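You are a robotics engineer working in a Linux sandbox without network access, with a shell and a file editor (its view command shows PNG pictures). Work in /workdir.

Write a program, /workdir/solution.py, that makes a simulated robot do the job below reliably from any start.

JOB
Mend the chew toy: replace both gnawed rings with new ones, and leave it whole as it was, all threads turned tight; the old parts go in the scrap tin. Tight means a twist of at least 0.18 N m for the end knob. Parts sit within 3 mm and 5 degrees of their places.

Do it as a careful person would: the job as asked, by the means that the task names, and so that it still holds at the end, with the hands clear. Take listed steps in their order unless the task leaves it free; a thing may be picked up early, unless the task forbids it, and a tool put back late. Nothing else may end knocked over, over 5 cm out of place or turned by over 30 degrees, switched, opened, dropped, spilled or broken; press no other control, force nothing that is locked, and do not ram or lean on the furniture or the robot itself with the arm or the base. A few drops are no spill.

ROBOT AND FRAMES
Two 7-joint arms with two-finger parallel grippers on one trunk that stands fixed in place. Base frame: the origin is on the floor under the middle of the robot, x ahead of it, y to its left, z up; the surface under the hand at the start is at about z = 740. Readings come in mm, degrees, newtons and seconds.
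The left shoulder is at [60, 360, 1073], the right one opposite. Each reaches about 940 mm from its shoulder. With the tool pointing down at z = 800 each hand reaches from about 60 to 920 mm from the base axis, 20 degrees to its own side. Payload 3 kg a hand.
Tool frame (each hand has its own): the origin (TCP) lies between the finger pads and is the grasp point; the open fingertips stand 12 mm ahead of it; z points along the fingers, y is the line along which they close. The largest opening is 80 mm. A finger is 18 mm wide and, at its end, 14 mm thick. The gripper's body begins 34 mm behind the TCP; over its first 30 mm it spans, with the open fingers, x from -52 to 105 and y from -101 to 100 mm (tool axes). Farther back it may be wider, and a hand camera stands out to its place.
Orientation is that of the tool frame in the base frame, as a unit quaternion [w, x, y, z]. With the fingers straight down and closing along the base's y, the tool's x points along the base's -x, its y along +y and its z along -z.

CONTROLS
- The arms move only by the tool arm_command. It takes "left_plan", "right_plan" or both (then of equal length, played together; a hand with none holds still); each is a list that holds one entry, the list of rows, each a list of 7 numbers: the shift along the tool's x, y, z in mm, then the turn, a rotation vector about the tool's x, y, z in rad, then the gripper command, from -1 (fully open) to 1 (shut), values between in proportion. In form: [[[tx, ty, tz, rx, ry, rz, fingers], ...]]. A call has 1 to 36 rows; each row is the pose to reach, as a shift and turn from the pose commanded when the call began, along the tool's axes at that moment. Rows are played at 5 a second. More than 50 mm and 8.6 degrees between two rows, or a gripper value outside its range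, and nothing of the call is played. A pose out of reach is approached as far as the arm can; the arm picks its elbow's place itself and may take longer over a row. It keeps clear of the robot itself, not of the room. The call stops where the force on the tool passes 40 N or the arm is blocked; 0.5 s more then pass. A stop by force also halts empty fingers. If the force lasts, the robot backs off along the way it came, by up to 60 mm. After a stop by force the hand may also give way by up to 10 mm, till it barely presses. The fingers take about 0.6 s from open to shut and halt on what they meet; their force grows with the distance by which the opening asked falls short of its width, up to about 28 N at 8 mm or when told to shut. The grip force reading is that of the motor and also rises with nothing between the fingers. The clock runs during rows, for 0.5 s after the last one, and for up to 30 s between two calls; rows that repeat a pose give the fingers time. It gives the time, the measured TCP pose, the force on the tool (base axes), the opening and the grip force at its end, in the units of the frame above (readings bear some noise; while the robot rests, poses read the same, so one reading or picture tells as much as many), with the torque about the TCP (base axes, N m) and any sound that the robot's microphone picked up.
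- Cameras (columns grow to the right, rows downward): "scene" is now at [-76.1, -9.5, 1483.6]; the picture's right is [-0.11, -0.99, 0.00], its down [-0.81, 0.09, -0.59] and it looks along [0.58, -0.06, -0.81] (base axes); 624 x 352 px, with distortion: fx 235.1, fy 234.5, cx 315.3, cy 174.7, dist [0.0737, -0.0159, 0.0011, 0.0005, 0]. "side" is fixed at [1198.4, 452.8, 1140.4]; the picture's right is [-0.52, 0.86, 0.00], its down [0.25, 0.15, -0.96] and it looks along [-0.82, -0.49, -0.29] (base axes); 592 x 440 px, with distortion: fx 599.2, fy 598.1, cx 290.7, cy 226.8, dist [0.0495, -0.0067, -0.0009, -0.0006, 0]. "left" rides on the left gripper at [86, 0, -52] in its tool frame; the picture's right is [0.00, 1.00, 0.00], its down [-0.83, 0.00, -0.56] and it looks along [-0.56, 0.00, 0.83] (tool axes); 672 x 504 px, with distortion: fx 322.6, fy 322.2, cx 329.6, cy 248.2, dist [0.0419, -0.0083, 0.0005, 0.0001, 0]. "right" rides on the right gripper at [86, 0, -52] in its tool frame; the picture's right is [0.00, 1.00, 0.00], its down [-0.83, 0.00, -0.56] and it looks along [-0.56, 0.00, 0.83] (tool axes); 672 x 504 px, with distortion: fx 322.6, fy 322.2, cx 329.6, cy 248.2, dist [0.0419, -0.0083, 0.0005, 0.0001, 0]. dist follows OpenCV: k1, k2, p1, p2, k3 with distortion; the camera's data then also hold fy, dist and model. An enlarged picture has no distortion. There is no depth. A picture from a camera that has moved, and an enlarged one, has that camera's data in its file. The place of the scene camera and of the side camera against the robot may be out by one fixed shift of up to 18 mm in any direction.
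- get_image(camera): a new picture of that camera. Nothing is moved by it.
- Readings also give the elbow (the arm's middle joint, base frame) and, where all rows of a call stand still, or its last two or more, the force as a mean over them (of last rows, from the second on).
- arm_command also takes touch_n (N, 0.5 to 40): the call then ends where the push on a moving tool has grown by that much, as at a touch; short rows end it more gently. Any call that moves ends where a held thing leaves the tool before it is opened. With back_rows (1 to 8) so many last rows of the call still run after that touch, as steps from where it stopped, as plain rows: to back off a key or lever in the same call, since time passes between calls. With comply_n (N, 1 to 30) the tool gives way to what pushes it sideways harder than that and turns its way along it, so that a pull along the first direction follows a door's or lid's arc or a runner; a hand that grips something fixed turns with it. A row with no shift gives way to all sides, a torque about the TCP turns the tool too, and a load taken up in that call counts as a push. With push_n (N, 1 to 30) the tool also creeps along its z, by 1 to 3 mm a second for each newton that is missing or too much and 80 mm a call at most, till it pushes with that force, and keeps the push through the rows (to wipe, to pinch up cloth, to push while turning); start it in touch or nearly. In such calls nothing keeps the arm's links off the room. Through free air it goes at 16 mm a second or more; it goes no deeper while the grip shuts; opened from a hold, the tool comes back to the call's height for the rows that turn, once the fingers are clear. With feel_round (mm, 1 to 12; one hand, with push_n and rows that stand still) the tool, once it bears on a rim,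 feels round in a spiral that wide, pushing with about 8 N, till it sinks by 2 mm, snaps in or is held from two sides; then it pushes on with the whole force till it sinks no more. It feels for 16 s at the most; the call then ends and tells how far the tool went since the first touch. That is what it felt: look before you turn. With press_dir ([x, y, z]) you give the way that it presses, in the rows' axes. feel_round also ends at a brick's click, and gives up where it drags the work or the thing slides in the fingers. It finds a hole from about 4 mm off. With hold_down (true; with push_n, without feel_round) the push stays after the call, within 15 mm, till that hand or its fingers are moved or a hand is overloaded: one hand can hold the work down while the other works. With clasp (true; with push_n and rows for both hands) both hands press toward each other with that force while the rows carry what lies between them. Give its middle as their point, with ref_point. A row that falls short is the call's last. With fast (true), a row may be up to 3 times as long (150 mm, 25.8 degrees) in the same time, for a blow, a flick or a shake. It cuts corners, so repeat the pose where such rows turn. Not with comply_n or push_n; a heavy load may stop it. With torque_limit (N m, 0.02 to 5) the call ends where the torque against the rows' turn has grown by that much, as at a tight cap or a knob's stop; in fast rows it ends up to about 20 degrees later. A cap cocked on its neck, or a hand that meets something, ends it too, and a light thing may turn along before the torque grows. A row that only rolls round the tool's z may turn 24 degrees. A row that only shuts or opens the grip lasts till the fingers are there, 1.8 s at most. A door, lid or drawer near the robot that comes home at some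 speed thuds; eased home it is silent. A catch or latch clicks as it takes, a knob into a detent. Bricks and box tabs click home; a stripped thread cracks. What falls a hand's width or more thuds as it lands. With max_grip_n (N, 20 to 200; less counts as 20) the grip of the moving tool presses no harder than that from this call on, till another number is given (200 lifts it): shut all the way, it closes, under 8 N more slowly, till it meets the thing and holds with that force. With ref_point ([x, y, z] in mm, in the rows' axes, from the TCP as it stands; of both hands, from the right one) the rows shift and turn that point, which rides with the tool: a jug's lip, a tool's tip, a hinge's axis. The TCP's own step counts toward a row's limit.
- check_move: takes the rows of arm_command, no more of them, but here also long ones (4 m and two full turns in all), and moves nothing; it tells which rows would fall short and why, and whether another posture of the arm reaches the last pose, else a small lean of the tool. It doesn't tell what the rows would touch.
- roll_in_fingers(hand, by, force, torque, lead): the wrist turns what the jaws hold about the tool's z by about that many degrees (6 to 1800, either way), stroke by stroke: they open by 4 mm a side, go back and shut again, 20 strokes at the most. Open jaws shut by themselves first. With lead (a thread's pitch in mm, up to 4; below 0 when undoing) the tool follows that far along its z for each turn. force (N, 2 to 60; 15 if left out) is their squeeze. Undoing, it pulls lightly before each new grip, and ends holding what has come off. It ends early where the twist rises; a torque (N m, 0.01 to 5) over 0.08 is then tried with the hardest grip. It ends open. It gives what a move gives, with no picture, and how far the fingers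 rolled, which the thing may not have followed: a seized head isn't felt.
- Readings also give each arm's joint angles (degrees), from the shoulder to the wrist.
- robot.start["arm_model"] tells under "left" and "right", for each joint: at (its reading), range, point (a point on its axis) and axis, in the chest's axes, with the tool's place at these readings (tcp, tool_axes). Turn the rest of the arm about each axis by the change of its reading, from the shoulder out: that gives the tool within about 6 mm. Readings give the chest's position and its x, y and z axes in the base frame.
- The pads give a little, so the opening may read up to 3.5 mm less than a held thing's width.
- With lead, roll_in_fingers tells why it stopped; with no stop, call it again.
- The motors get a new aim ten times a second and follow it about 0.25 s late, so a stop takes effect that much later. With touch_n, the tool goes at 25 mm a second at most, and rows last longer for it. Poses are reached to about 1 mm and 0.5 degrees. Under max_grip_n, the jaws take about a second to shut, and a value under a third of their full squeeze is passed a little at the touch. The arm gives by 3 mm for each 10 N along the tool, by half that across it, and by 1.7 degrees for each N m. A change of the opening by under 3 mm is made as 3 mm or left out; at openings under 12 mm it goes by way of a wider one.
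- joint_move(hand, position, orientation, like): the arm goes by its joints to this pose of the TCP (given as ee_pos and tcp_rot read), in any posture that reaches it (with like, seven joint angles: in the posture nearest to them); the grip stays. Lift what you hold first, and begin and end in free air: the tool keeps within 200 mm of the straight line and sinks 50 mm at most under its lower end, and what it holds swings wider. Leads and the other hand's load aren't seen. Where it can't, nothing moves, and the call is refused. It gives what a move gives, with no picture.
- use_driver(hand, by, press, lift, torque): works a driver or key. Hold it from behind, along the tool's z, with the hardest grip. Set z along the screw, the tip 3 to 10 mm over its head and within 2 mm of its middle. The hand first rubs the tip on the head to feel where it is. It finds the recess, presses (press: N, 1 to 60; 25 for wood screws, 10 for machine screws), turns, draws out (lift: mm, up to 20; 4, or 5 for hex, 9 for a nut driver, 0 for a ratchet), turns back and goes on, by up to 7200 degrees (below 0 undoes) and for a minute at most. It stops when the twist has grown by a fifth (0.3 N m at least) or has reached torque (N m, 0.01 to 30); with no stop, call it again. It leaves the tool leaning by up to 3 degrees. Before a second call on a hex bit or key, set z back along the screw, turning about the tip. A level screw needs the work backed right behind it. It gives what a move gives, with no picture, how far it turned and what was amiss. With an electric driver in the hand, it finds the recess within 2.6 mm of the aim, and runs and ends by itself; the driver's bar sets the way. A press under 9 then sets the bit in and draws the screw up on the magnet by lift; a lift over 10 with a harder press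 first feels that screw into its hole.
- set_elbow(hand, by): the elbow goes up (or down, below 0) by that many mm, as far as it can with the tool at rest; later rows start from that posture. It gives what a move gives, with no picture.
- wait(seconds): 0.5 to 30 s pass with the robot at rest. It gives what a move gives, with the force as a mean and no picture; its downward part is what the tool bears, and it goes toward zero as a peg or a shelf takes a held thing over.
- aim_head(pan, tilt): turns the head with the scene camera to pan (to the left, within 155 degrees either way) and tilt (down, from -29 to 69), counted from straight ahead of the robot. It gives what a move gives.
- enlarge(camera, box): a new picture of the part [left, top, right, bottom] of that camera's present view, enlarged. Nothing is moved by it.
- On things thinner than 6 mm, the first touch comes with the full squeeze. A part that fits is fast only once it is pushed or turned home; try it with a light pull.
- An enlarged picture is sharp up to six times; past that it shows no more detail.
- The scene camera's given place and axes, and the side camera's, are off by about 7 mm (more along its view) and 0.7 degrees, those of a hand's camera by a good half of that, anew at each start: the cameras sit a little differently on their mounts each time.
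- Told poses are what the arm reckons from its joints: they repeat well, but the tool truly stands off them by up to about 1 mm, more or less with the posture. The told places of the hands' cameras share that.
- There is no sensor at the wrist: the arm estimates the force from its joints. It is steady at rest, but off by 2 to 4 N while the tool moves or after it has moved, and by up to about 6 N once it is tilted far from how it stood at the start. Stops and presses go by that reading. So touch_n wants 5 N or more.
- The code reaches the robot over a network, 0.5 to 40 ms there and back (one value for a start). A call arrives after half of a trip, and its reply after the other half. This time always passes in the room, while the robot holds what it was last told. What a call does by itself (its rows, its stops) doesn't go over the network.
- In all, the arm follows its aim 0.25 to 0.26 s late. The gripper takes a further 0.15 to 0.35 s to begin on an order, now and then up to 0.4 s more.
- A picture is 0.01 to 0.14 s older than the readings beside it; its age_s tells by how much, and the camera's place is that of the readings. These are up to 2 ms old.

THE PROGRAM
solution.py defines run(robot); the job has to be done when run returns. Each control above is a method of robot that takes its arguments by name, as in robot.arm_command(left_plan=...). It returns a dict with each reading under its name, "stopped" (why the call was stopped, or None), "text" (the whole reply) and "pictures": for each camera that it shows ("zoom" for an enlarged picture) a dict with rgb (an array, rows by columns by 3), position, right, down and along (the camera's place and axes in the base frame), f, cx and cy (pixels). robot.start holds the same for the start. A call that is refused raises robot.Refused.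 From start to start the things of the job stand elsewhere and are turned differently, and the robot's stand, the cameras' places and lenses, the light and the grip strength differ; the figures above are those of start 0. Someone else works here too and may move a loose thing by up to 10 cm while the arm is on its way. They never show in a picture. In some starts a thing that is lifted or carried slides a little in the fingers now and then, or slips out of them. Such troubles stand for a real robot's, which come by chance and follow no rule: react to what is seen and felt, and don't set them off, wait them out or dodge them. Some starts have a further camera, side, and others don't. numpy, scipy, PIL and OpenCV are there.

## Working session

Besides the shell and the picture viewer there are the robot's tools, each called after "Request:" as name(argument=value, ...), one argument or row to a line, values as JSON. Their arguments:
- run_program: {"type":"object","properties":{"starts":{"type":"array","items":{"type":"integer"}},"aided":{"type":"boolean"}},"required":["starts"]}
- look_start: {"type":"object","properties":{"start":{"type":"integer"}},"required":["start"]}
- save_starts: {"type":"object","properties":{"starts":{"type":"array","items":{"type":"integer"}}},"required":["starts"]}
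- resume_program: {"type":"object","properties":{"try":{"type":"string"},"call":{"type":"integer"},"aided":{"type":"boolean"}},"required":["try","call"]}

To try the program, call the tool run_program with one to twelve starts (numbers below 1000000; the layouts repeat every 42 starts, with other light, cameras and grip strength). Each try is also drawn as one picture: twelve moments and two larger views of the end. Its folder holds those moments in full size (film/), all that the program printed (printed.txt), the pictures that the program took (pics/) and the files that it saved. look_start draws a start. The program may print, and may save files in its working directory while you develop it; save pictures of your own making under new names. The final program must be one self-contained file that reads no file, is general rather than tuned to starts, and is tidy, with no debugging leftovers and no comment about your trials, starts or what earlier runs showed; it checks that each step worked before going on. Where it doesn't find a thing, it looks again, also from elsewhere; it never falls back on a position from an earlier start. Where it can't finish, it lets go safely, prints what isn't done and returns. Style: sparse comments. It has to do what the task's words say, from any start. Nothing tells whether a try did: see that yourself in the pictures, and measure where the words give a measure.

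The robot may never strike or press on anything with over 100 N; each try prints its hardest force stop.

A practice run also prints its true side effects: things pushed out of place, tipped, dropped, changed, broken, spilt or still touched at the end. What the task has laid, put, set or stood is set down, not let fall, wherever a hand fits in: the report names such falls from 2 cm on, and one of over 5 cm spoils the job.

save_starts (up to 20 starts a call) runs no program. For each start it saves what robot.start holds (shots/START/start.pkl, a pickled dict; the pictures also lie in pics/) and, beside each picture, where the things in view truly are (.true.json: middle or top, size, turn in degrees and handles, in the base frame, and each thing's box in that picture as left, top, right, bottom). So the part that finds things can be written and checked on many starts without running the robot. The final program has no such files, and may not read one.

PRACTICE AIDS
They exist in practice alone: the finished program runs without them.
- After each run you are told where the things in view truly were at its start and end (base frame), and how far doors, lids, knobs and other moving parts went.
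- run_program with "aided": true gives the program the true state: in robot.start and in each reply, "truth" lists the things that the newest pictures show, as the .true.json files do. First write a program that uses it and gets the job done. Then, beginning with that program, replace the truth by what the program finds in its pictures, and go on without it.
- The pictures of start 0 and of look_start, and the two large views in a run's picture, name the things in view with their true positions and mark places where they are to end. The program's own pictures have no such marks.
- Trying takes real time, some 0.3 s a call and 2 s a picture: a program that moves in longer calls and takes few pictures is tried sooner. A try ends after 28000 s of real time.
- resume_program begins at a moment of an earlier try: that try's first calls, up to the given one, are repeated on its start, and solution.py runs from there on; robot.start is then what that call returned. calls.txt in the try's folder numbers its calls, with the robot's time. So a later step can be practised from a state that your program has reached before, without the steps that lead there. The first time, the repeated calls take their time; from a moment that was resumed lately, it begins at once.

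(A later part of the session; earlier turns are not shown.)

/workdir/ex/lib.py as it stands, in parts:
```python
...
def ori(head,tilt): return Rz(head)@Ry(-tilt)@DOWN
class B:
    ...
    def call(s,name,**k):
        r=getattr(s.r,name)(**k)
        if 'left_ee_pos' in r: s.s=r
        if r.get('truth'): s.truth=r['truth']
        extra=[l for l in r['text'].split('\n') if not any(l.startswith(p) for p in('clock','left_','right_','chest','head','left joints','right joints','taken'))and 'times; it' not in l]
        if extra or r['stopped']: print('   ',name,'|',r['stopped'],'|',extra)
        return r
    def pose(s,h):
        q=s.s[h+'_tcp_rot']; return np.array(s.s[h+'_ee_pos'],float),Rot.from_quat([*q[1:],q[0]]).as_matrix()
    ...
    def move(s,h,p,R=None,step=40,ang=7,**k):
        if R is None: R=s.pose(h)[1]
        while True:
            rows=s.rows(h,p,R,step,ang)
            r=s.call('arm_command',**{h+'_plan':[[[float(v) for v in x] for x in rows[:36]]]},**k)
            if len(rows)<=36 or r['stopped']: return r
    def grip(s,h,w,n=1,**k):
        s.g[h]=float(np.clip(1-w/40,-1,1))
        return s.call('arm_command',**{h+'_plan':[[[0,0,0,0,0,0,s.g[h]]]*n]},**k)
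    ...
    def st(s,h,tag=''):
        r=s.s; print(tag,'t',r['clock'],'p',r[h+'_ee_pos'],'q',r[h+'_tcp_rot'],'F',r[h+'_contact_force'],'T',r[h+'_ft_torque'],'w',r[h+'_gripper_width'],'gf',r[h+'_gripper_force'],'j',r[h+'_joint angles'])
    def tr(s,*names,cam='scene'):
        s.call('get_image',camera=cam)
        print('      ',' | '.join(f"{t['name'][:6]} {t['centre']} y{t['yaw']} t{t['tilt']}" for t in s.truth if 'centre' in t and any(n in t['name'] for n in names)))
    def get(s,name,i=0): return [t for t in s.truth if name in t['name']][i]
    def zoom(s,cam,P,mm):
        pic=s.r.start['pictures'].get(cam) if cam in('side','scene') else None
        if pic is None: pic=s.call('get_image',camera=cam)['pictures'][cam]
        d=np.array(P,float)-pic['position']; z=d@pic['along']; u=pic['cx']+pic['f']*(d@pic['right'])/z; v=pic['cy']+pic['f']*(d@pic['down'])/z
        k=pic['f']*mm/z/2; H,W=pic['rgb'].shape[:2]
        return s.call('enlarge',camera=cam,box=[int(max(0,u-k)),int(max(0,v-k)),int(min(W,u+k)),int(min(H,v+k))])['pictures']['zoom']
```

View /workdir/runs/005_start0/film.png

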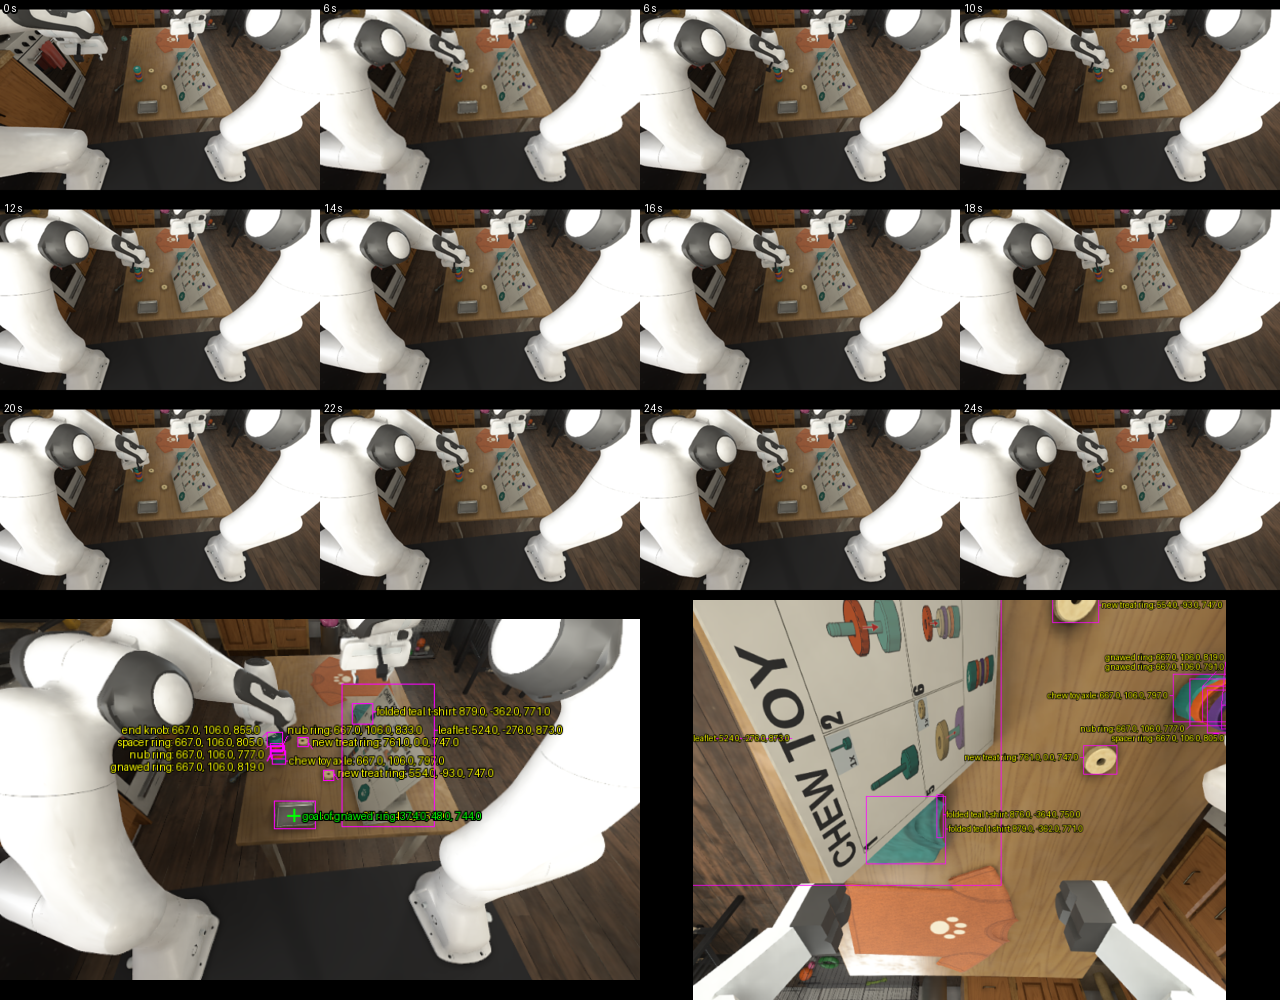

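```bash
cd /workdir; cat > ex/e2.py <<'E'
def run(robot):
    b=B(robot); h='left'
    c=np.array(b.get('knob')['centre'])
    R=ori(60,0)
    b.move(h,c+[0,0,80],R); b.st(h)
    b.move(h,c+[0,0,2],R,step=15); b.st(h)
    b.grip(h,0); b.st(h,'grip'); b.tr('axle','knob')
    b.call('arm_command',left_plan=[[[0,0,0,0,0,0,1]]*6],push_n=28,hold_down=True); b.st(h,'push')
    def turn(d,n=4):
        b.call('arm_command',left_plan=[[[0,0,0,0,0,np.radians(d*k/n),1] for k in range(1,n+1)]],push_n=28,hold_down=True)
        T=[b.s['left_ft_torque'][2]]
        for i in range(4): T.append(b.call('wait',seconds=0.5)['left_ft_torque'][2])
        print('turn',d,T,round(np.mean(T),3),b.s['left_mean force'],b.s['left_gripper_width'],b.s['left_ee_pos'],round(np.degrees(np.arctan2(-b.pose(h)[1][1,0],-b.pose(h)[1][0,0])),1),end=''); b.tr('axle','knob')
    for d in [-3,-3,-3,-10,-20,10,10,10,3,3,3,3,3,3,3,5,10,10,10]: turn(d)
E
cat ex/lib.py ex/e2.py > solution.py
```

```text
(no output)
```

Request:
run_program(
  starts=[0],
  aided=true,
)

```text
start 0: the program ran to its end; ended at 112 s after 119 calls; force stops 0; side effects: ct end is still touched; picture: runs/006_start0/film.png
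truly, at the start (base frame, mm): chew toy axle middle [664.0, 107.0, 797.0], turned -165.0 degrees; nub ring middle [664.0, 107.0, 777.0], turned -165.0 degrees; new treat ring middle [554.0, -93.0, 747.0], turned -56.0 degrees; spacer ring middle [664.0, 107.0, 805.0], turned -165.0 degrees; new treat ring middle [761.0, 0.0, 747.0], turned -151.0 degrees; nub ring middle [664.0, 107.0, 833.0], turned -165.0 degrees; end knob middle [664.0, 107.0, 855.0], turned -165.0 degrees; gnawed ring middle [664.0, 107.0, 791.0], turned -165.0 degrees; gnawed ring middle [664.0, 107.0, 819.0], turned -165.0 degrees; scrap top [374.0, 48.0, 744.0], turned 177.0 degrees; leaflet middle [524.0, -276.0, 873.0], turned -178.0 degrees; folded teal t-shirt middle [879.0, -362.0, 771.0], turned -1.0 degrees; folded teal t-shirt middle [876.0, -364.0, 750.0], turned -4.0 degrees; scrap tin middle [374.0, 48.0, 751.0], turned 177.0 degrees
truly, at the end (base frame, mm): chew toy axle middle [668.0, 105.0, 797.0], turned -165.0 degrees; nub ring middle [668.0, 105.0, 777.0], turned -165.0 degrees; new treat ring middle [554.0, -93.0, 747.0], turned -56.0 degrees; spacer ring middle [668.0, 105.0, 805.0], turned -165.0 degrees; new treat ring middle [761.0, 0.0, 747.0], turned -151.0 degrees; nub ring middle [668.0, 105.0, 833.0], turned -165.0 degrees; end knob middle [668.0, 105.0, 855.0], turned 148.0 degrees; gnawed ring middle [668.0, 105.0, 791.0], turned -165.0 degrees; gnawed ring middle [668.0, 105.0, 819.0], turned -165.0 degrees; scrap top [374.0, 48.0, 744.0], turned 177.0 degrees; leaflet middle [524.0, -276.0, 873.0], turned -178.0 degrees; scrap tin middle [374.0, 48.0, 751.0], turned 177.0 degrees; folded teal t-shirt middle [879.0, -362.0, 771.0], turned -1.0 degrees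; folded teal t-shirt middle [876.0, -364.0, 750.0], turned -4.0 degrees
.0 t0 | end kn [668.0, 105.0, 855.0] y-136.0 t0
turn 10 [0.08, 0.08, 0.07, 0.07, 0.07] 0.074 [-1.98, -1.54, 28.31] 57.0 [667.9, 105.0, 857.3] 78.9       chew t [668.0, 105.0, 797.0] y-164.0 t0 | end kn [668.0, 105.0, 855.0] y-146.0 t0
turn 10 [0.04, 0.02, 0.0, 0.02, 0.01] 0.018 [1.43, -2.84, 26.9] 57.0 [667.5, 105.3, 857.2] 68.9       chew t [668.0, 106.0, 797.0] y-164.0 t0 | end kn [668.0, 106.0, 855.0] y-156.0 t0
turn 3 [0.03, 0.04, 0.03, 0.01, 0.02] 0.026 [-0.85, -1.29, 27.44] 57.0 [667.4, 105.4, 857.1] 66.1       chew t [668.0, 106.0, 797.0] y-164.0 t0 | end kn [668.0, 106.0, 855.0] y-158.0 t0
turn 3 [-0.04, -0.04, -0.04, -0.06, -0.05] -0.046 [-3.69, -1.13, 28.63] 57.0 [667.7, 105.4, 857.0] 62.8       chew t [668.0, 106.0, 797.0] y-164.0 t0 | end kn [668.0, 106.0, 855.0] y-162.0 t0
turn 3 [-0.05, -0.06, -0.07, -0.06, -0.08] -0.064 [-0.01, 0.41, 26.82] 57.0 [667.5, 105.3, 857.0] 59.8       chew t [668.0, 106.0, 797.0] y-164.0 t0 | end kn [668.0, 106.0, 855.0] y-165.0 t0
turn 3 [-0.02, -0.05, -0.06, -0.06, -0.06] -0.05 [-0.63, -0.75, 29.11] 57.0 [667.6, 105.4, 857.1] 56.8       chew t [668.0, 106.0, 797.0] y-164.0 t0 | end kn [668.0, 106.0, 855.0] y-168.0 t0
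turn 3 [-0.06, -0.07, -0.07, -0.08, -0.08] -0.072 [-2.67, -1.19, 28.19] 57.0 [667.8, 105.2, 857.0] 54.1       chew t [668.0, 105.0, 797.0] y-164.0 t0 | end kn [668.0, 105.0, 855.0] y-170.0 t0
turn 3 [-0.02, -0.02, -0.02, -0.01, -0.03] -0.02 [-0.97, -1.72, 28.02] 57.0 [667.7, 105.0, 856.9] 51.0       chew t [668.0, 105.0, 797.0] y-164.0 t0 | end kn [668.0, 105.0, 855.0] y-173.0 t0
turn 3 [0.01, -0.01, -0.01, -0.01, 0.0] -0.004 [-0.07, -1.25, 28.37] 57.0 [667.6, 105.1, 856.9] 48.1       chew t [668.0, 105.0, 797.0] y-164.0 t0 | end kn [668.0, 105.0, 855.0] y-176.0 t0
turn 5 [-0.09, -0.11, -0.11, -0.12, -0.11] -0.108 [0.56, 0.08, 27.15] 57.0 [667.6, 104.9, 856.8] 43.1       chew t [668.0, 105.0, 797.0] y-165.0 t0 | end kn [668.0, 105.0, 855.0] y179.0 t0
turn 10 [0.02, 0.02, 0.01, 0.0, 0.01] 0.012 [-1.25, -2.18, 29.31] 57.0 [667.6, 105.0, 856.7] 33.0       chew t [668.0, 105.0, 797.0] y-165.0 t0 | end kn [668.0, 105.0, 855.0] y169.0 t0
turn 10 [-0.09, -0.1, -0.09, -0.09, -0.09] -0.092 [-2.16, -2.06, 26.89] 57.0 [667.8, 105.1, 856.6] 23.0       chew t [668.0, 105.0, 797.0] y-165.0 t0 | end kn [668.0, 105.0, 855.0] y158.0 t0
turn 10 [0.07, 0.05, 0.05, 0.04, 0.04] 0.05 [-0.14, -2.1, 27.63] 57.0 [667.7, 105.2, 856.2] 12.9       chew t [668.0, 105.0, 797.0] y-165.0 t0 | end kn [668.0, 105.0, 855.0] y148.0 t0
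```

```bash
cd /workdir; cat $(ls -d runs/* | tail -1)/printed.txt
```

```text
 t 2.6 p [663.5, 107.1, 934.1] q [0.0, -0.501, 0.866, 0.0] F [-2.0, -0.4, 2.0] T [-0.06, -0.09, -0.04] w 80.0 gf 0.0 j [14.3, 27.0, 9.5, 102.1, -5.6, 51.3, 86.3]
 t 4.4 p [664.6, 106.8, 858.2] q [0.001, -0.5, 0.866, 0.0] F [-1.3, -0.7, 2.7] T [-0.03, -0.03, 0.03] w 80.0 gf 0.0 j [15.3, 34.2, 8.2, 103.0, -6.8, 43.2, 87.0]
grip t 6.0 p [664.6, 106.8, 858.0] q [0.001, -0.5, 0.866, 0.0] F [-0.3, -1.6, 2.3] T [0.06, 0.04, 0.03] w 57.0 gf 27.6 j [15.3, 34.2, 8.2, 103.0, -6.8, 43.2, 87.0]
       chew t [664.0, 107.0, 797.0] y-165.0 t0 | end kn [664.0, 107.0, 855.0] y-165.0 t0
push t 7.8 p [665.3, 106.4, 857.7] q [0.001, -0.5, 0.866, 0.0] F [-6.1, 1.4, 27.1] T [0.12, 0.42, 0.04] w 57.0 gf 28.5 j [15.4, 34.5, 8.0, 102.5, -6.8, 43.4, 87.0]
turn -3 [0.04, 0.04, 0.05, 0.05, 0.06] 0.048 [-4.04, 0.6, 26.32] 57.0 [666.2, 106.0, 857.7] 62.9       chew t [666.0, 106.0, 797.0] y-164.0 t0 | end kn [666.0, 106.0, 855.0] y-162.0 t0
turn -3 [0.02, 0.03, 0.05, 0.05, 0.06] 0.042 [-4.28, -0.09, 28.06] 57.0 [666.9, 105.4, 857.9] 65.8       chew t [667.0, 106.0, 797.0] y-164.0 t0 | end kn [667.0, 106.0, 855.0] y-159.0 t0
turn -3 [-0.03, 0.0, 0.01, 0.01, 0.01] 0.0 [-2.6, -0.14, 28.78] 57.0 [667.3, 105.3, 857.7] 68.7       chew t [667.0, 106.0, 797.0] y-164.0 t0 | end kn [667.0, 106.0, 855.0] y-156.0 t0
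turn -10 [-0.04, -0.01, 0.0, 0.0, 0.01] -0.008 [-1.51, -1.0, 26.78] 57.0 [667.6, 105.1, 857.7] 78.7       chew t [667.0, 106.0, 797.0] y-164.0 t0 | end kn [667.0, 106.0, 855.0] y-146.0 t0
turn -20 [-0.02, -0.05, -0.06, -0.05, -0.06] -0.048 [-1.9, 0.39, 27.35] 57.0 [667.7, 104.9, 857.5] 98.6       chew t [668.0, 105.0, 797.0] y-163.0 t0 | end kn [668.0, 105.0, 855.0] y-126.0 t0
turn 10 [0.07, 0.05, 0.05, 0.04, 0.04] 0.05 [-2.21, -1.49, 27.31] 57.0 [667.7, 105.0, 857.4] 88.9       chew t [668.0, 105.0, 797.0] y-164.0 t0 | end kn [668.0, 105.0, 855.0] y-136.0 t0
turn 10 [0.08, 0.08, 0.07, 0.07, 0.07] 0.074 [-1.98, -1.54, 28.31] 57.0 [667.9, 105.0, 857.3] 78.9       chew t [668.0, 105.0, 797.0] y-164.0 t0 | end kn [668.0, 105.0, 855.0] y-146.0 t0
turn 10 [0.04, 0.02, 0.0, 0.02, 0.01] 0.018 [1.43, -2.84, 26.9] 57.0 [667.5, 105.3, 857.2] 68.9       chew t [668.0, 106.0, 797.0] y-164.0 t0 | end kn [668.0, 106.0, 855.0] y-156.0 t0
turn 3 [0.03, 0.04, 0.03, 0.01, 0.02] 0.026 [-0.85, -1.29, 27.44] 57.0 [667.4, 105.4, 857.1] 66.1       chew t [668.0, 106.0, 797.0] y-164.0 t0 | end kn [668.0, 106.0, 855.0] y-158.0 t0
turn 3 [-0.04, -0.04, -0.04, -0.06, -0.05] -0.046 [-3.69, -1.13, 28.63] 57.0 [667.7, 105.4, 857.0] 62.8       chew t [668.0, 106.0, 797.0] y-164.0 t0 | end kn [668.0, 106.0, 855.0] y-162.0 t0
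turn 3 [-0.05, -0.06, -0.07, -0.06, -0.08] -0.064 [-0.01, 0.41, 26.82] 57.0 [667.5, 105.3, 857.0] 59.8       chew t [668.0, 106.0, 797.0] y-164.0 t0 | end kn [668.0, 106.0, 855.0] y-165.0 t0
turn 3 [-0.02, -0.05, -0.06, -0.06, -0.06] -0.05 [-0.63, -0.75, 29.11] 57.0 [667.6, 105.4, 857.1] 56.8       chew t [668.0, 106.0, 797.0] y-164.0 t0 | end kn [668.0, 106.0, 855.0] y-168.0 t0
turn 3 [-0.06, -0.07, -0.07, -0.08, -0.08] -0.072 [-2.67, -1.19, 28.19] 57.0 [667.8, 105.2, 857.0] 54.1       chew t [668.0, 105.0, 797.0] y-164.0 t0 | end kn [668.0, 105.0, 855.0] y-170.0 t0
turn 3 [-0.02, -0.02, -0.02, -0.01, -0.03] -0.02 [-0.97, -1.72, 28.02] 57.0 [667.7, 105.0, 856.9] 51.0       chew t [668.0, 105.0, 797.0] y-164.0 t0 | end kn [668.0, 105.0, 855.0] y-173.0 t0
turn 3 [0.01, -0.01, -0.01, -0.01, 0.0] -0.004 [-0.07, -1.25, 28.37] 57.0 [667.6, 105.1, 856.9] 48.1       chew t [668.0, 105.0, 797.0] y-164.0 t0 | end kn [668.0, 105.0, 855.0] y-176.0 t0
turn 5 [-0.09, -0.11, -0.11, -0.12, -0.11] -0.108 [0.56, 0.08, 27.15] 57.0 [667.6, 104.9, 856.8] 43.1       chew t [668.0, 105.0, 797.0] y-165.0 t0 | end kn [668.0, 105.0, 855.0] y179.0 t0
turn 10 [0.02, 0.02, 0.01, 0.0, 0.01] 0.012 [-1.25, -2.18, 29.31] 57.0 [667.6, 105.0, 856.7] 33.0       chew t [668.0, 105.0, 797.0] y-165.0 t0 | end kn [668.0, 105.0, 855.0] y169.0 t0
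turn 10 [-0.09, -0.1, -0.09, -0.09, -0.09] -0.092 [-2.16, -2.06, 26.89] 57.0 [667.8, 105.1, 856.6] 23.0       chew t [668.0, 105.0, 797.0] y-165.0 t0 | end kn [668.0, 105.0, 855.0] y158.0 t0
turn 10 [0.07, 0.05, 0.05, 0.04, 0.04] 0.05 [-0.14, -2.1, 27.63] 57.0 [667.7, 105.2, 856.2] 12.9       chew t [668.0, 105.0, 797.0] y-165.0 t0 | end kn [668.0, 105.0, 855.0] y148.0 t0
```

```bash
cd /workdir; cat > ex/e3.py <<'E'
def run(robot):
    b=B(robot); h='left'
    c=np.array(b.get('knob')['centre'])
    R=ori(105,0)
    b.move(h,c+[0,0,80],R); b.st(h)
    b.move(h,c+[0,0,2],R,step=15); b.st(h)
    b.grip(h,0); b.st(h,'grip'); b.tr('axle','knob')
    b.call('arm_command',left_plan=[[[0,0,0,0,0,0,1]]*6],push_n=28,hold_down=True); b.st(h,'push')
    def turn(d,n=4):
        b.call('arm_command',left_plan=[[[0,0,0,0,0,np.radians(d*k/n),1] for k in range(1,n+1)]],push_n=28,hold_down=True)
        T=[b.s['left_ft_torque'][2]]
        for i in range(2): T.append(b.call('wait',seconds=0.5)['left_ft_torque'][2])
        print('turn',d,T,b.s['left_mean force'],b.s['left_gripper_width'],b.s['left_ee_pos'],round(np.degrees(np.arctan2(-b.pose(h)[1][1,0],-b.pose(h)[1][0,0])),1),end=''); b.tr('axle','knob')
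    for d in [20,20]+[10]*20+[-5]*6: turn(d)
E
cat ex/lib.py ex/e3.py > solution.py; cat > last.sh <<'E'
#!/bin/bash
cat $(ls -d /workdir/runs/* | tail -${1:-1} | head -1)/printed.txt
E
chmod +x last.sh
```

```text
(no output)
```

Request:
run_program(
  starts=[0],
  aided=true,
)

```text
start 0: the program ran to its end; ended at 105 s after 117 calls; force stops 0; side effects: ct end is still touched; picture: runs/007_start0/film.png
truly, at the start (base frame, mm): chew toy axle middle [664.0, 107.0, 797.0], turned -165.0 degrees; nub ring middle [664.0, 107.0, 777.0], turned -165.0 degrees; new treat ring middle [554.0, -93.0, 747.0], turned -56.0 degrees; spacer ring middle [664.0, 107.0, 805.0], turned -165.0 degrees; new treat ring middle [761.0, 0.0, 747.0], turned -151.0 degrees; nub ring middle [664.0, 107.0, 833.0], turned -165.0 degrees; end knob middle [664.0, 107.0, 855.0], turned -165.0 degrees; gnawed ring middle [664.0, 107.0, 791.0], turned -165.0 degrees; gnawed ring middle [664.0, 107.0, 819.0], turned -165.0 degrees; scrap top [374.0, 48.0, 744.0], turned 177.0 degrees; leaflet middle [524.0, -276.0, 873.0], turned -178.0 degrees; folded teal t-shirt middle [879.0, -362.0, 771.0], turned -1.0 degrees; folded teal t-shirt middle [876.0, -364.0, 750.0], turned -4.0 degrees; scrap tin middle [374.0, 48.0, 751.0], turned 177.0 degrees
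truly, at the end (base frame, mm): chew toy axle middle [667.0, 104.0, 797.0], turned 86.0 degrees; nub ring middle [667.0, 104.0, 777.0], turned 86.0 degrees; new treat ring middle [554.0, -93.0, 747.0], turned -56.0 degrees; spacer ring middle [667.0, 104.0, 805.0], turned 86.0 degrees; new treat ring middle [761.0, 0.0, 747.0], turned -151.0 degrees; nub ring middle [666.0, 104.0, 832.0], turned 86.0 degrees; end knob middle [667.0, 104.0, 854.0], turned -15.0 degrees; gnawed ring middle [667.0, 104.0, 791.0], turned 86.0 degrees; gnawed ring middle [667.0, 104.0, 819.0], turned 86.0 degrees; scrap top [374.0, 48.0, 744.0], turned 177.0 degrees; leaflet middle [524.0, -276.0, 873.0], turned -178.0 degrees; scrap tin middle [374.0, 48.0, 751.0], turned 177.0 degrees; folded teal t-shirt middle [879.0, -362.0, 771.0], turned -1.0 degrees; folded teal t-shirt middle [876.0, -364.0, 750.0], turned -4.0 degrees
1.33, -1.93, 29.13] 57.0 [668.1, 104.6, 855.1] -55.2       chew t [668.0, 104.0, 797.0] y160.0 t0 | end kn [668.0, 104.0, 854.0] y36.0 t0
turn 10 [0.13, 0.04, -0.03] [-0.23, -2.89, 26.23] 57.0 [667.6, 104.1, 855.0] -65.1       chew t [668.0, 104.0, 797.0] y150.0 t0 | end kn [668.0, 104.0, 854.0] y26.0 t0
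turn 10 [0.13, -0.05, -0.09] [-3.5, -2.65, 26.98] 57.0 [667.1, 103.7, 855.1] -75.3       chew t [667.0, 103.0, 797.0] y140.0 t0 | end kn [667.0, 103.0, 854.0] y16.0 t0
turn 10 [0.07, -0.02, -0.08] [-0.28, -3.19, 29.49] 57.0 [667.1, 104.0, 855.1] -85.4       chew t [667.0, 103.0, 797.0] y130.0 t0 | end kn [667.0, 103.0, 854.0] y6.0 t0
turn 10 [0.18, 0.12, 0.03] [1.47, -3.32, 27.91] 57.0 [667.1, 104.0, 855.0] -95.5       chew t [667.0, 103.0, 797.0] y120.0 t0 | end kn [667.0, 103.0, 854.0] y-4.0 t0
turn 10 [0.21, 0.08, 0.02] [-0.41, -1.35, 28.66] 57.0 [667.2, 104.0, 855.0] -105.5       chew t [667.0, 103.0, 797.0] y110.0 t0 | end kn [667.0, 103.0, 854.0] y-14.0 t0
turn 10 [0.18, 0.05, 0.03] [-1.05, -5.48, 26.83] 57.0 [666.9, 103.8, 854.9] -115.4       chew t [667.0, 103.0, 797.0] y100.0 t0 | end kn [666.0, 103.0, 854.0] y-24.0 t0
turn 10 [0.11, 0.01, -0.07] [-1.04, -2.02, 28.23] 57.0 [667.0, 104.2, 854.7] -125.3       chew t [667.0, 104.0, 797.0] y90.0 t0 | end kn [666.0, 104.0, 854.0] y-34.0 t0
turn 10 [0.21, 0.09, 0.03] [-1.59, -1.77, 28.63] 57.0 [666.8, 104.5, 854.7] -135.5       chew t [666.0, 104.0, 797.0] y80.0 t0 | end kn [666.0, 104.0, 854.0] y-44.0 t0
turn -5 [-0.04, -0.02, -0.02] [-2.23, -2.31, 29.97] 57.0 [667.0, 104.6, 854.5] -130.6       chew t [666.0, 104.0, 797.0] y79.0 t0 | end kn [666.0, 104.0, 854.0] y-40.0 t0
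turn -5 [-0.11, -0.09, -0.07] [-1.67, 1.09, 27.91] 57.0 [667.1, 104.7, 854.2] -125.6       chew t [666.0, 104.0, 797.0] y83.0 t0 | end kn [666.0, 104.0, 854.0] y-34.0 t0
turn -5 [-0.09, -0.06, -0.05] [-3.26, -0.91, 27.47] 57.0 [667.2, 104.7, 854.1] -120.4       chew t [667.0, 104.0, 797.0] y85.0 t0 | end kn [666.0, 104.0, 854.0] y-30.0 t0
turn -5 [-0.13, -0.08, -0.05] [-2.71, 0.0, 27.6] 57.0 [667.2, 104.7, 854.1] -115.5       chew t [667.0, 104.0, 797.0] y85.0 t0 | end kn [667.0, 104.0, 854.0] y-25.0 t0
turn -5 [-0.08, -0.08, -0.07] [-3.01, 1.5, 28.8] 57.0 [667.3, 104.6, 854.1] -110.4       chew t [667.0, 104.0, 797.0] y86.0 t0 | end kn [667.0, 104.0, 854.0] y-19.0 t0
turn -5 [-0.12, -0.1, -0.08] [-0.07, 0.06, 27.54] 57.0 [666.9, 104.6, 854.1] -105.4       chew t [667.0, 104.0, 797.0] y86.0 t0 | end kn [667.0, 104.0, 854.0] y-15.0 t0
```

```bash
cd /workdir; ./last.sh | head -20
```

```text
 t 3.8 p [664.2, 107.3, 934.9] q [0.0, 0.795, -0.606, -0.001] F [-0.6, -0.9, 3.0] T [0.06, 0.0, 0.04] w 80.0 gf 0.0 j [44.2, 29.1, -24.3, 101.5, 14.6, 52.7, 119.1]
 t 5.5 p [663.5, 106.2, 856.6] q [-0.003, 0.791, -0.611, 0.001] F [-1.3, -0.8, 2.3] T [0.02, -0.12, 0.08] w 80.0 gf 0.0 j [42.6, 36.2, -21.6, 102.9, 17.8, 44.1, 116.5]
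grip t 7.2 p [664.1, 106.9, 856.8] q [0.001, 0.791, -0.612, 0.002] F [0.0, -1.1, 1.5] T [0.02, 0.02, 0.07] w 57.0 gf 27.6 j [42.2, 36.1, -21.4, 102.8, 18.2, 44.2, 116.0]
       chew t [664.0, 107.0, 797.0] y-165.0 t0 | end kn [664.0, 107.0, 855.0] y-165.0 t0
push t 9.0 p [664.9, 106.0, 856.6] q [0.003, 0.791, -0.611, 0.005] F [-6.5, 0.0, 26.7] T [0.17, 0.27, 0.05] w 57.0 gf 28.1 j [42.0, 36.3, -21.2, 102.6, 18.5, 44.1, 115.9]
turn 20 [-0.11, -0.1, -0.11] [-6.86, 0.78, 27.02] 57.0 [665.9, 105.7, 856.4] 84.8       chew t [666.0, 107.0, 797.0] y-165.0 t0 | end kn [666.0, 107.0, 855.0] y176.0 t0
turn 20 [-0.02, -0.01, -0.01] [-6.22, -0.61, 27.62] 57.0 [666.1, 106.0, 856.2] 64.8       chew t [666.0, 107.0, 797.0] y-165.0 t0 | end kn [666.0, 107.0, 855.0] y156.0 t0
turn 10 [0.14, 0.11, 0.11] [-4.73, 1.0, 27.12] 57.0 [666.4, 105.9, 856.1] 54.6       chew t [667.0, 107.0, 797.0] y-166.0 t0 | end kn [667.0, 107.0, 855.0] y145.0 t0
turn 10 [0.02, 0.0, 0.0] [-3.67, 0.82, 25.92] 57.0 [666.4, 105.8, 856.0] 44.9       chew t [667.0, 106.0, 797.0] y-166.0 t0 | end kn [667.0, 106.0, 854.0] y136.0 t0
turn 10 [0.09, 0.08, 0.09] [-4.88, 0.41, 29.45] 57.0 [666.7, 105.8, 856.0] 34.7       chew t [667.0, 106.0, 797.0] y-166.0 t0 | end kn [667.0, 106.0, 854.0] y125.0 t0
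turn 10 [-0.02, -0.03, -0.01] [-2.04, 1.13, 28.19] 57.0 [666.8, 105.9, 855.9] 24.8       chew t [667.0, 106.0, 797.0] y-166.0 t0 | end kn [667.0, 106.0, 854.0] y116.0 t0
turn 10 [0.05, 0.04, 0.04] [-4.2, 0.24, 29.06] 57.0 [667.0, 105.8, 855.8] 14.7       chew t [668.0, 106.0, 797.0] y-166.0 t0 | end kn [668.0, 106.0, 854.0] y105.0 t0
turn 10 [0.07, 0.06, 0.07] [-3.09, 1.52, 27.99] 57.0 [667.2, 105.7, 855.6] 4.7       chew t [668.0, 106.0, 797.0] y-166.0 t0 | end kn [668.0, 106.0, 854.0] y95.0 t0
turn 10 [0.06, 0.02, 0.02] [-2.7, -0.75, 27.99] 57.0 [667.2, 105.6, 855.6] -5.2       chew t [668.0, 106.0, 797.0] y-166.0 t0 | end kn [668.0, 106.0, 854.0] y86.0 t0
turn 10 [-0.04, -0.05, -0.05] [-1.64, 0.94, 26.47] 57.0 [667.3, 105.6, 855.5] -15.3       chew t [668.0, 106.0, 797.0] y-166.0 t0 | end kn [668.0, 106.0, 854.0] y75.0 t0
turn 10 [0.12, -0.01, -0.03] [-3.29, -2.23, 28.93] 57.0 [667.9, 105.2, 855.2] -25.3       chew t [668.0, 105.0, 797.0] y-170.0 t0 | end kn [668.0, 105.0, 854.0] y65.0 t0
turn 10 [0.05, -0.04, -0.07] [-2.3, -4.38, 28.31] 57.0 [668.0, 104.4, 855.3] -35.2       chew t [668.0, 104.0, 797.0] y-180.0 t0 | end kn [668.0, 104.0, 854.0] y56.0 t0
turn 10 [0.26, 0.14, 0.09] [-3.15, -2.3, 27.92] 57.0 [667.9, 104.3, 855.3] -45.0       chew t [668.0, 104.0, 797.0] y170.0 t0 | end kn [668.0, 104.0, 854.0] y46.0 t0
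turn 10 [0.18, 0.07, 0.03] [-1.33, -1.93, 29.13] 57.0 [668.1, 104.6, 855.1] -55.2       chew t [668.0, 104.0, 797.0] y160.0 t0 | end kn [668.0, 104.0, 854.0] y36.0 t0
turn 10 [0.13, 0.04, -0.03] [-0.23, -2.89, 26.23] 57.0 [667.6, 104.1, 855.0] -65.1       chew t [668.0, 104.0, 797.0] y150.0 t0 | end kn [668.0, 104.0, 854.0] y26.0 t0
```

```bash
cd /workdir; cat > ex/e4.py <<'E'
def run(robot):
    b=B(robot); h='left'
    c=np.array(b.get('knob')['centre'])
    R=ori(105,0)
    b.move(h,c+[0,0,80],R); b.st(h)
    b.move(h,c+[0,0,4],R,step=15); b.st(h)
    b.grip(h,0); b.st(h,'grip'); b.tr('axle','knob')
    def push(P): b.call('arm_command',left_plan=[[[0,0,0,0,0,0,1]]*6],push_n=P,hold_down=True); b.st(h,'push')
    push(30)
    def turn(d,n,lim,P=30):
        b.call('arm_command',left_plan=[[[0,0,0,0,0,np.radians(d*k/n),1] for k in range(1,n+1)]],push_n=P,hold_down=True,torque_limit=lim)
        T=[b.s['left_ft_torque'][2]]
        for i in range(3): T.append(b.call('wait',seconds=0.5)['left_ft_torque'][2])
        print('turn',d,n,lim,T,b.s['left_mean force'],b.s['left_ee_pos'][2],round(np.degrees(np.arctan2(-b.pose(h)[1][1,0],-b.pose(h)[1][0,0])),1),end=''); b.tr('axle','knob')
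    for lim in [.1,.1,.15,.15,.2]: turn(20,4,lim)
    turn(60,12,.2)
    for lim in [.2,.25,.3,.35,.4,.5]: turn(15,3,lim)
    for lim in [.3,.4]: turn(24,1,lim)
    for k in range(2):
        b.call('arm_command',left_plan=[[[(1-2*k)*5*i,0,0,0,0,0,1] for i in range(1,5)]],push_n=10,hold_down=True); b.st(h,'drag'); b.tr('axle')
E
cat ex/lib.py ex/e4.py > solution.py
```

```text
(no output)
```

Request:
run_program(
  starts=[0],
  aided=true,
)

```text
start 0: the program ran to its end; ended at 75 s after 79 calls; force stops 0; side effects: ct end is still touched; picture: runs/008_start0/film.png
truly, at the start (base frame, mm): chew toy axle middle [664.0, 107.0, 797.0], turned -165.0 degrees; nub ring middle [664.0, 107.0, 777.0], turned -165.0 degrees; new treat ring middle [554.0, -93.0, 747.0], turned -56.0 degrees; spacer ring middle [664.0, 107.0, 805.0], turned -165.0 degrees; new treat ring middle [761.0, 0.0, 747.0], turned -151.0 degrees; nub ring middle [664.0, 107.0, 833.0], turned -165.0 degrees; end knob middle [664.0, 107.0, 855.0], turned -165.0 degrees; gnawed ring middle [664.0, 107.0, 791.0], turned -165.0 degrees; gnawed ring middle [664.0, 107.0, 819.0], turned -165.0 degrees; scrap top [374.0, 48.0, 744.0], turned 177.0 degrees; leaflet middle [524.0, -276.0, 873.0], turned -178.0 degrees; folded teal t-shirt middle [879.0, -362.0, 771.0], turned -1.0 degrees; folded teal t-shirt middle [876.0, -364.0, 750.0], turned -4.0 degrees; scrap tin middle [374.0, 48.0, 751.0], turned 177.0 degrees
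truly, at the end (base frame, mm): chew toy axle middle [678.0, 101.0, 797.0], turned 53.0 degrees; nub ring middle [678.0, 101.0, 777.0], turned 53.0 degrees; new treat ring middle [554.0, -93.0, 747.0], turned -56.0 degrees; spacer ring middle [678.0, 101.0, 805.0], turned 53.0 degrees; new treat ring middle [761.0, 0.0, 747.0], turned -151.0 degrees; nub ring middle [678.0, 101.0, 832.0], turned 53.0 degrees; end knob middle [678.0, 101.0, 854.0], turned -72.0 degrees; gnawed ring middle [678.0, 101.0, 791.0], turned 53.0 degrees; gnawed ring middle [678.0, 101.0, 819.0], turned 53.0 degrees; scrap top [374.0, 48.0, 744.0], turned 177.0 degrees; leaflet middle [524.0, -276.0, 873.0], turned -178.0 degrees; scrap tin middle [374.0, 48.0, 751.0], turned 177.0 degrees; folded teal t-shirt middle [879.0, -362.0, 771.0], turned -1.0 degrees; folded teal t-shirt middle [876.0, -364.0, 750.0], turned -4.0 degrees
20 4 0.2 [0.09, 0.1, 0.08, 0.07] [-5.24, 1.37, 28.76] 858.7 11.1       chew t [669.0, 105.0, 797.0] y-167.0 t0 | end kn [669.0, 105.0, 854.0] y102.0 t0
    arm_command | stopped in row 10 (left hand): the torque grew by the amount asked; the commanded pose is now the measured one | ['stopped in row 10 (left hand): the torque grew by the amount asked; the commanded pose is now the measured one']
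turn 60 12 0.2 [0.02, 0.05, 0.03, 0.01] [-2.97, -0.55, 3.7] 858.7 -34.0       chew t [671.0, 103.0, 797.0] y-178.0 t0 | end kn [671.0, 103.0, 855.0] y57.0 t0
turn 15 3 0.2 [0.13, 0.05, 0.01, 0.01] [-5.15, -1.77, 28.87] 858.2 -48.9       chew t [674.0, 101.0, 797.0] y167.0 t0 | end kn [674.0, 100.0, 854.0] y42.0 t0
    arm_command | stopped in row 3 (left hand): the torque grew by the amount asked; the commanded pose is now the measured one | ['stopped in row 3 (left hand): the torque grew by the amount asked; the commanded pose is now the measured one']
turn 15 3 0.25 [0.06, 0.03, 0.07, 0.03] [-2.07, -1.44, 7.36] 858.2 -55.4       chew t [676.0, 101.0, 797.0] y160.0 t0 | end kn [676.0, 101.0, 854.0] y36.0 t0
turn 15 3 0.3 [0.11, 0.0, -0.04, -0.07] [-1.84, -1.62, 29.2] 857.7 -70.6       chew t [679.0, 98.0, 797.0] y145.0 t0 | end kn [679.0, 98.0, 854.0] y21.0 t0
turn 15 3 0.35 [0.16, 0.07, 0.03, 0.01] [-3.8, -1.86, 29.08] 857.1 -85.7       chew t [680.0, 97.0, 797.0] y131.0 t0 | end kn [680.0, 97.0, 854.0] y6.0 t0
turn 15 3 0.4 [0.19, 0.11, 0.06, 0.04] [-1.12, -3.33, 30.54] 856.7 -100.7       chew t [679.0, 97.0, 797.0] y116.0 t0 | end kn [679.0, 97.0, 854.0] y-9.0 t0
turn 15 3 0.5 [0.08, -0.03, -0.04, -0.06] [-2.19, -3.32, 28.15] 856.2 -115.4       chew t [679.0, 97.0, 797.0] y101.0 t0 | end kn [679.0, 97.0, 854.0] y-24.0 t0
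turn 24 1 0.3 [0.09, -0.04, -0.08, -0.08] [-3.02, -2.89, 30.74] 855.9 -139.7       chew t [679.0, 97.0, 797.0] y77.0 t0 | end kn [678.0, 97.0, 854.0] y-48.0 t0
turn 24 1 0.4 [0.09, -0.01, -0.03, -0.04] [-3.82, -0.05, 29.82] 855.5 -163.8       chew t [679.0, 98.0, 797.0] y53.0 t0 | end kn [679.0, 99.0, 854.0] y-72.0 t0
drag t 73.9 p [694.8, 104.8, 855.8] q [0.017, 0.99, 0.141, 0.013] F [-3.2, -3.6, 10.4] T [0.25, -0.05, 0.01] w 57.2 gf 27.8 j [-4.5, 42.6, 30.3, 96.3, -26.6, 46.1, -126.5]
       chew t [694.0, 104.0, 797.0] y53.0 t1
drag t 75.3 p [678.1, 100.5, 855.7] q [0.015, 0.99, 0.141, 0.017] F [2.6, -1.6, 11.2] T [0.61, -0.08, -0.11] w 57.1 gf 27.9 j [-4.5, 40.3, 30.5, 100.3, -27.1, 44.1, -124.8]
       chew t [678.0, 101.0, 797.0] y53.0 t0
```

```bash
cd /workdir; ./last.sh | head -24
```

```text
 t 3.8 p [664.2, 107.3, 934.9] q [0.0, 0.795, -0.606, -0.001] F [-0.6, -0.9, 3.0] T [0.06, 0.0, 0.04] w 80.0 gf 0.0 j [44.2, 29.1, -24.3, 101.5, 14.6, 52.7, 119.1]
 t 5.7 p [664.0, 106.6, 858.5] q [-0.003, 0.791, -0.611, 0.001] F [-0.2, -2.2, 2.6] T [0.15, -0.01, 0.07] w 80.0 gf 0.0 j [42.6, 36.0, -21.7, 102.9, 17.8, 44.2, 116.5]
grip t 7.3 p [664.1, 106.6, 859.9] q [-0.003, 0.791, -0.611, 0.002] F [-1.2, 0.7, 6.2] T [-0.12, -0.07, 0.03] w 57.0 gf 27.6 j [42.6, 35.9, -21.7, 102.9, 17.7, 44.3, 116.5]
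       chew t [663.0, 107.0, 797.0] y-164.0 t0 | end kn [664.0, 107.0, 855.0] y-164.0 t0
push t 9.1 p [664.3, 105.9, 859.5] q [-0.002, 0.792, -0.611, 0.004] F [-7.9, 1.7, 30.1] T [0.06, 0.13, 0.06] w 57.0 gf 28.0 j [42.4, 36.0, -21.6, 102.8, 17.9, 44.1, 116.4]
turn 20 4 0.1 [-0.01, -0.01, 0.01, -0.02] [-5.16, 1.33, 29.77] 859.4 84.9       chew t [665.0, 106.0, 797.0] y-165.0 t0 | end kn [665.0, 106.0, 855.0] y176.0 t0
turn 20 4 0.1 [-0.02, -0.07, -0.07, -0.07] [-5.68, -0.58, 30.79] 859.4 64.9       chew t [666.0, 106.0, 797.0] y-166.0 t0 | end kn [666.0, 106.0, 855.0] y156.0 t0
turn 20 4 0.15 [-0.08, -0.08, -0.08, -0.09] [-3.51, -1.19, 29.25] 859.1 44.8       chew t [667.0, 106.0, 797.0] y-166.0 t0 | end kn [667.0, 106.0, 854.0] y136.0 t0
    arm_command | stopped in row 4 (left hand): the torque grew by the amount asked; the commanded pose is now the measured one | ['stopped in row 4 (left hand): the torque grew by the amount asked; the commanded pose is now the measured one']
turn 20 4 0.15 [0.03, 0.05, 0.04, 0.06] [-3.34, -0.43, 5.58] 859.1 31.1       chew t [667.0, 106.0, 797.0] y-165.0 t0 | end kn [667.0, 105.0, 854.0] y122.0 t0
turn 20 4 0.2 [0.09, 0.1, 0.08, 0.07] [-5.24, 1.37, 28.76] 858.7 11.1       chew t [669.0, 105.0, 797.0] y-167.0 t0 | end kn [669.0, 105.0, 854.0] y102.0 t0
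    arm_command | stopped in row 10 (left hand): the torque grew by the amount asked; the commanded pose is now the measured one | ['stopped in row 10 (left hand): the torque grew by the amount asked; the commanded pose is now the measured one']
turn 60 12 0.2 [0.02, 0.05, 0.03, 0.01] [-2.97, -0.55, 3.7] 858.7 -34.0       chew t [671.0, 103.0, 797.0] y-178.0 t0 | end kn [671.0, 103.0, 855.0] y57.0 t0
turn 15 3 0.2 [0.13, 0.05, 0.01, 0.01] [-5.15, -1.77, 28.87] 858.2 -48.9       chew t [674.0, 101.0, 797.0] y167.0 t0 | end kn [674.0, 100.0, 854.0] y42.0 t0
    arm_command | stopped in row 3 (left hand): the torque grew by the amount asked; the commanded pose is now the measured one | ['stopped in row 3 (left hand): the torque grew by the amount asked; the commanded pose is now the measured one']
turn 15 3 0.25 [0.06, 0.03, 0.07, 0.03] [-2.07, -1.44, 7.36] 858.2 -55.4       chew t [676.0, 101.0, 797.0] y160.0 t0 | end kn [676.0, 101.0, 854.0] y36.0 t0
turn 15 3 0.3 [0.11, 0.0, -0.04, -0.07] [-1.84, -1.62, 29.2] 857.7 -70.6       chew t [679.0, 98.0, 797.0] y145.0 t0 | end kn [679.0, 98.0, 854.0] y21.0 t0
turn 15 3 0.35 [0.16, 0.07, 0.03, 0.01] [-3.8, -1.86, 29.08] 857.1 -85.7       chew t [680.0, 97.0, 797.0] y131.0 t0 | end kn [680.0, 97.0, 854.0] y6.0 t0
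turn 15 3 0.4 [0.19, 0.11, 0.06, 0.04] [-1.12, -3.33, 30.54] 856.7 -100.7       chew t [679.0, 97.0, 797.0] y116.0 t0 | end kn [679.0, 97.0, 854.0] y-9.0 t0
turn 15 3 0.5 [0.08, -0.03, -0.04, -0.06] [-2.19, -3.32, 28.15] 856.2 -115.4       chew t [679.0, 97.0, 797.0] y101.0 t0 | end kn [679.0, 97.0, 854.0] y-24.0 t0
turn 24 1 0.3 [0.09, -0.04, -0.08, -0.08] [-3.02, -2.89, 30.74] 855.9 -139.7       chew t [679.0, 97.0, 797.0] y77.0 t0 | end kn [678.0, 97.0, 854.0] y-48.0 t0
turn 24 1 0.4 [0.09, -0.01, -0.03, -0.04] [-3.82, -0.05, 29.82] 855.5 -163.8       chew t [679.0, 98.0, 797.0] y53.0 t0 | end kn [679.0, 99.0, 854.0] y-72.0 t0
drag t 73.9 p [694.8, 104.8, 855.8] q [0.017, 0.99, 0.141, 0.013] F [-3.2, -3.6, 10.4] T [0.25, -0.05, 0.01] w 57.2 gf 27.8 j [-4.5, 42.6, 30.3, 96.3, -26.6, 46.1, -126.5]
       chew t [694.0, 104.0, 797.0] y53.0 t1
```

```bash
cd /workdir; cat > ex/e5.py <<'E'
import pickle
def run(robot):
    b=B(robot); h='left'; out=[]
    sc=robot.start['pictures']['side']
    p=np.array([430,230,860.])
    d=p-sc['position']; az=np.degrees(np.arctan2(d[1],d[0]))
    for hd,t in [(az+90,0),(az+180,0),(az+90,45),(az+90,88)]:
        b.move(h,p+[0,0,40*(t>50)],ori(hd,t)); b.st(h)
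        z=b.zoom('side',p-ori(hd,t)[:,2]*110,380)
        out.append((b.s,z))
    pickle.dump(out,open('o.pkl','wb'))
E
cat ex/lib.py ex/e5.py > solution.py
```

```text
(no output)
```

Request:
run_program(
  starts=[0],
  aided=true,
)

```text
start 0: the program ran to its end; ended at 12 s after 8 calls; force stops 0; side effects: none; picture: runs/009_start0/film.png
truly, at the start (base frame, mm): chew toy axle middle [664.0, 107.0, 797.0], turned -165.0 degrees; nub ring middle [664.0, 107.0, 777.0], turned -165.0 degrees; new treat ring middle [554.0, -93.0, 747.0], turned -56.0 degrees; spacer ring middle [664.0, 107.0, 805.0], turned -165.0 degrees; new treat ring middle [761.0, 0.0, 747.0], turned -151.0 degrees; nub ring middle [664.0, 107.0, 833.0], turned -165.0 degrees; end knob middle [664.0, 107.0, 855.0], turned -165.0 degrees; gnawed ring middle [664.0, 107.0, 791.0], turned -165.0 degrees; gnawed ring middle [664.0, 107.0, 819.0], turned -165.0 degrees; scrap top [374.0, 48.0, 744.0], turned 177.0 degrees; leaflet middle [524.0, -276.0, 873.0], turned -178.0 degrees; folded teal t-shirt middle [879.0, -362.0, 771.0], turned -1.0 degrees; folded teal t-shirt middle [876.0, -364.0, 750.0], turned -4.0 degrees; scrap tin middle [374.0, 48.0, 751.0], turned 177.0 degrees
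truly, at the end (base frame, mm): chew toy axle middle [664.0, 107.0, 797.0], turned -165.0 degrees; nub ring middle [664.0, 107.0, 777.0], turned -165.0 degrees; new treat ring middle [554.0, -93.0, 747.0], turned -56.0 degrees; spacer ring middle [664.0, 107.0, 805.0], turned -165.0 degrees; new treat ring middle [761.0, 0.0, 747.0], turned -151.0 degrees; nub ring middle [664.0, 107.0, 833.0], turned -165.0 degrees; end knob middle [664.0, 107.0, 855.0], turned -165.0 degrees; gnawed ring middle [664.0, 107.0, 791.0], turned -165.0 degrees; gnawed ring middle [664.0, 107.0, 819.0], turned -165.0 degrees; scrap top [374.0, 48.0, 744.0], turned 177.0 degrees; scrap tin middle [374.0, 48.0, 751.0], turned 177.0 degrees; leaflet middle [524.0, -276.0, 873.0], turned -178.0 degrees; folded teal t-shirt middle [879.0, -362.0, 771.0], turned -1.0 degrees; folded teal t-shirt middle [876.0, -364.0, 750.0], turned -4.0 degrees
 t 2.9 p [429.5, 230.1, 860.1] q [0.0, 0.602, 0.798, 0.001] F [-1.4, -1.2, 3.0] T [0.03, -0.11, -0.06] w 80.0 gf 0.0 j [15.5, -0.5, 3.9, 157.9, -0.2, 22.6, -54.5]
 t 6.0 p [430.3, 230.1, 859.9] q [0.001, -0.145, 0.99, -0.002] F [-0.3, -2.5, 0.9] T [0.18, -0.01, -0.01] w 80.0 gf 0.0 j [14.5, -0.4, 4.9, 157.9, 0.3, 22.4, 35.7]
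 t 9.6 p [430.6, 230.2, 860.0] q [0.305, 0.558, 0.737, -0.23] F [-3.4, 0.1, 3.5] T [0.31, -0.29, 0.12] w 80.0 gf 0.0 j [11.2, 1.2, -1.2, 157.4, 92.7, 39.5, -149.2]
 t 11.6 p [429.7, 230.5, 899.8] q [0.555, 0.432, 0.576, -0.416] F [-5.6, -0.2, 4.7] T [0.62, -0.05, 0.26] w 80.0 gf 0.1 j [-1.9, 14.6, -9.5, 155.8, 95.1, 89.4, -170.1]
```

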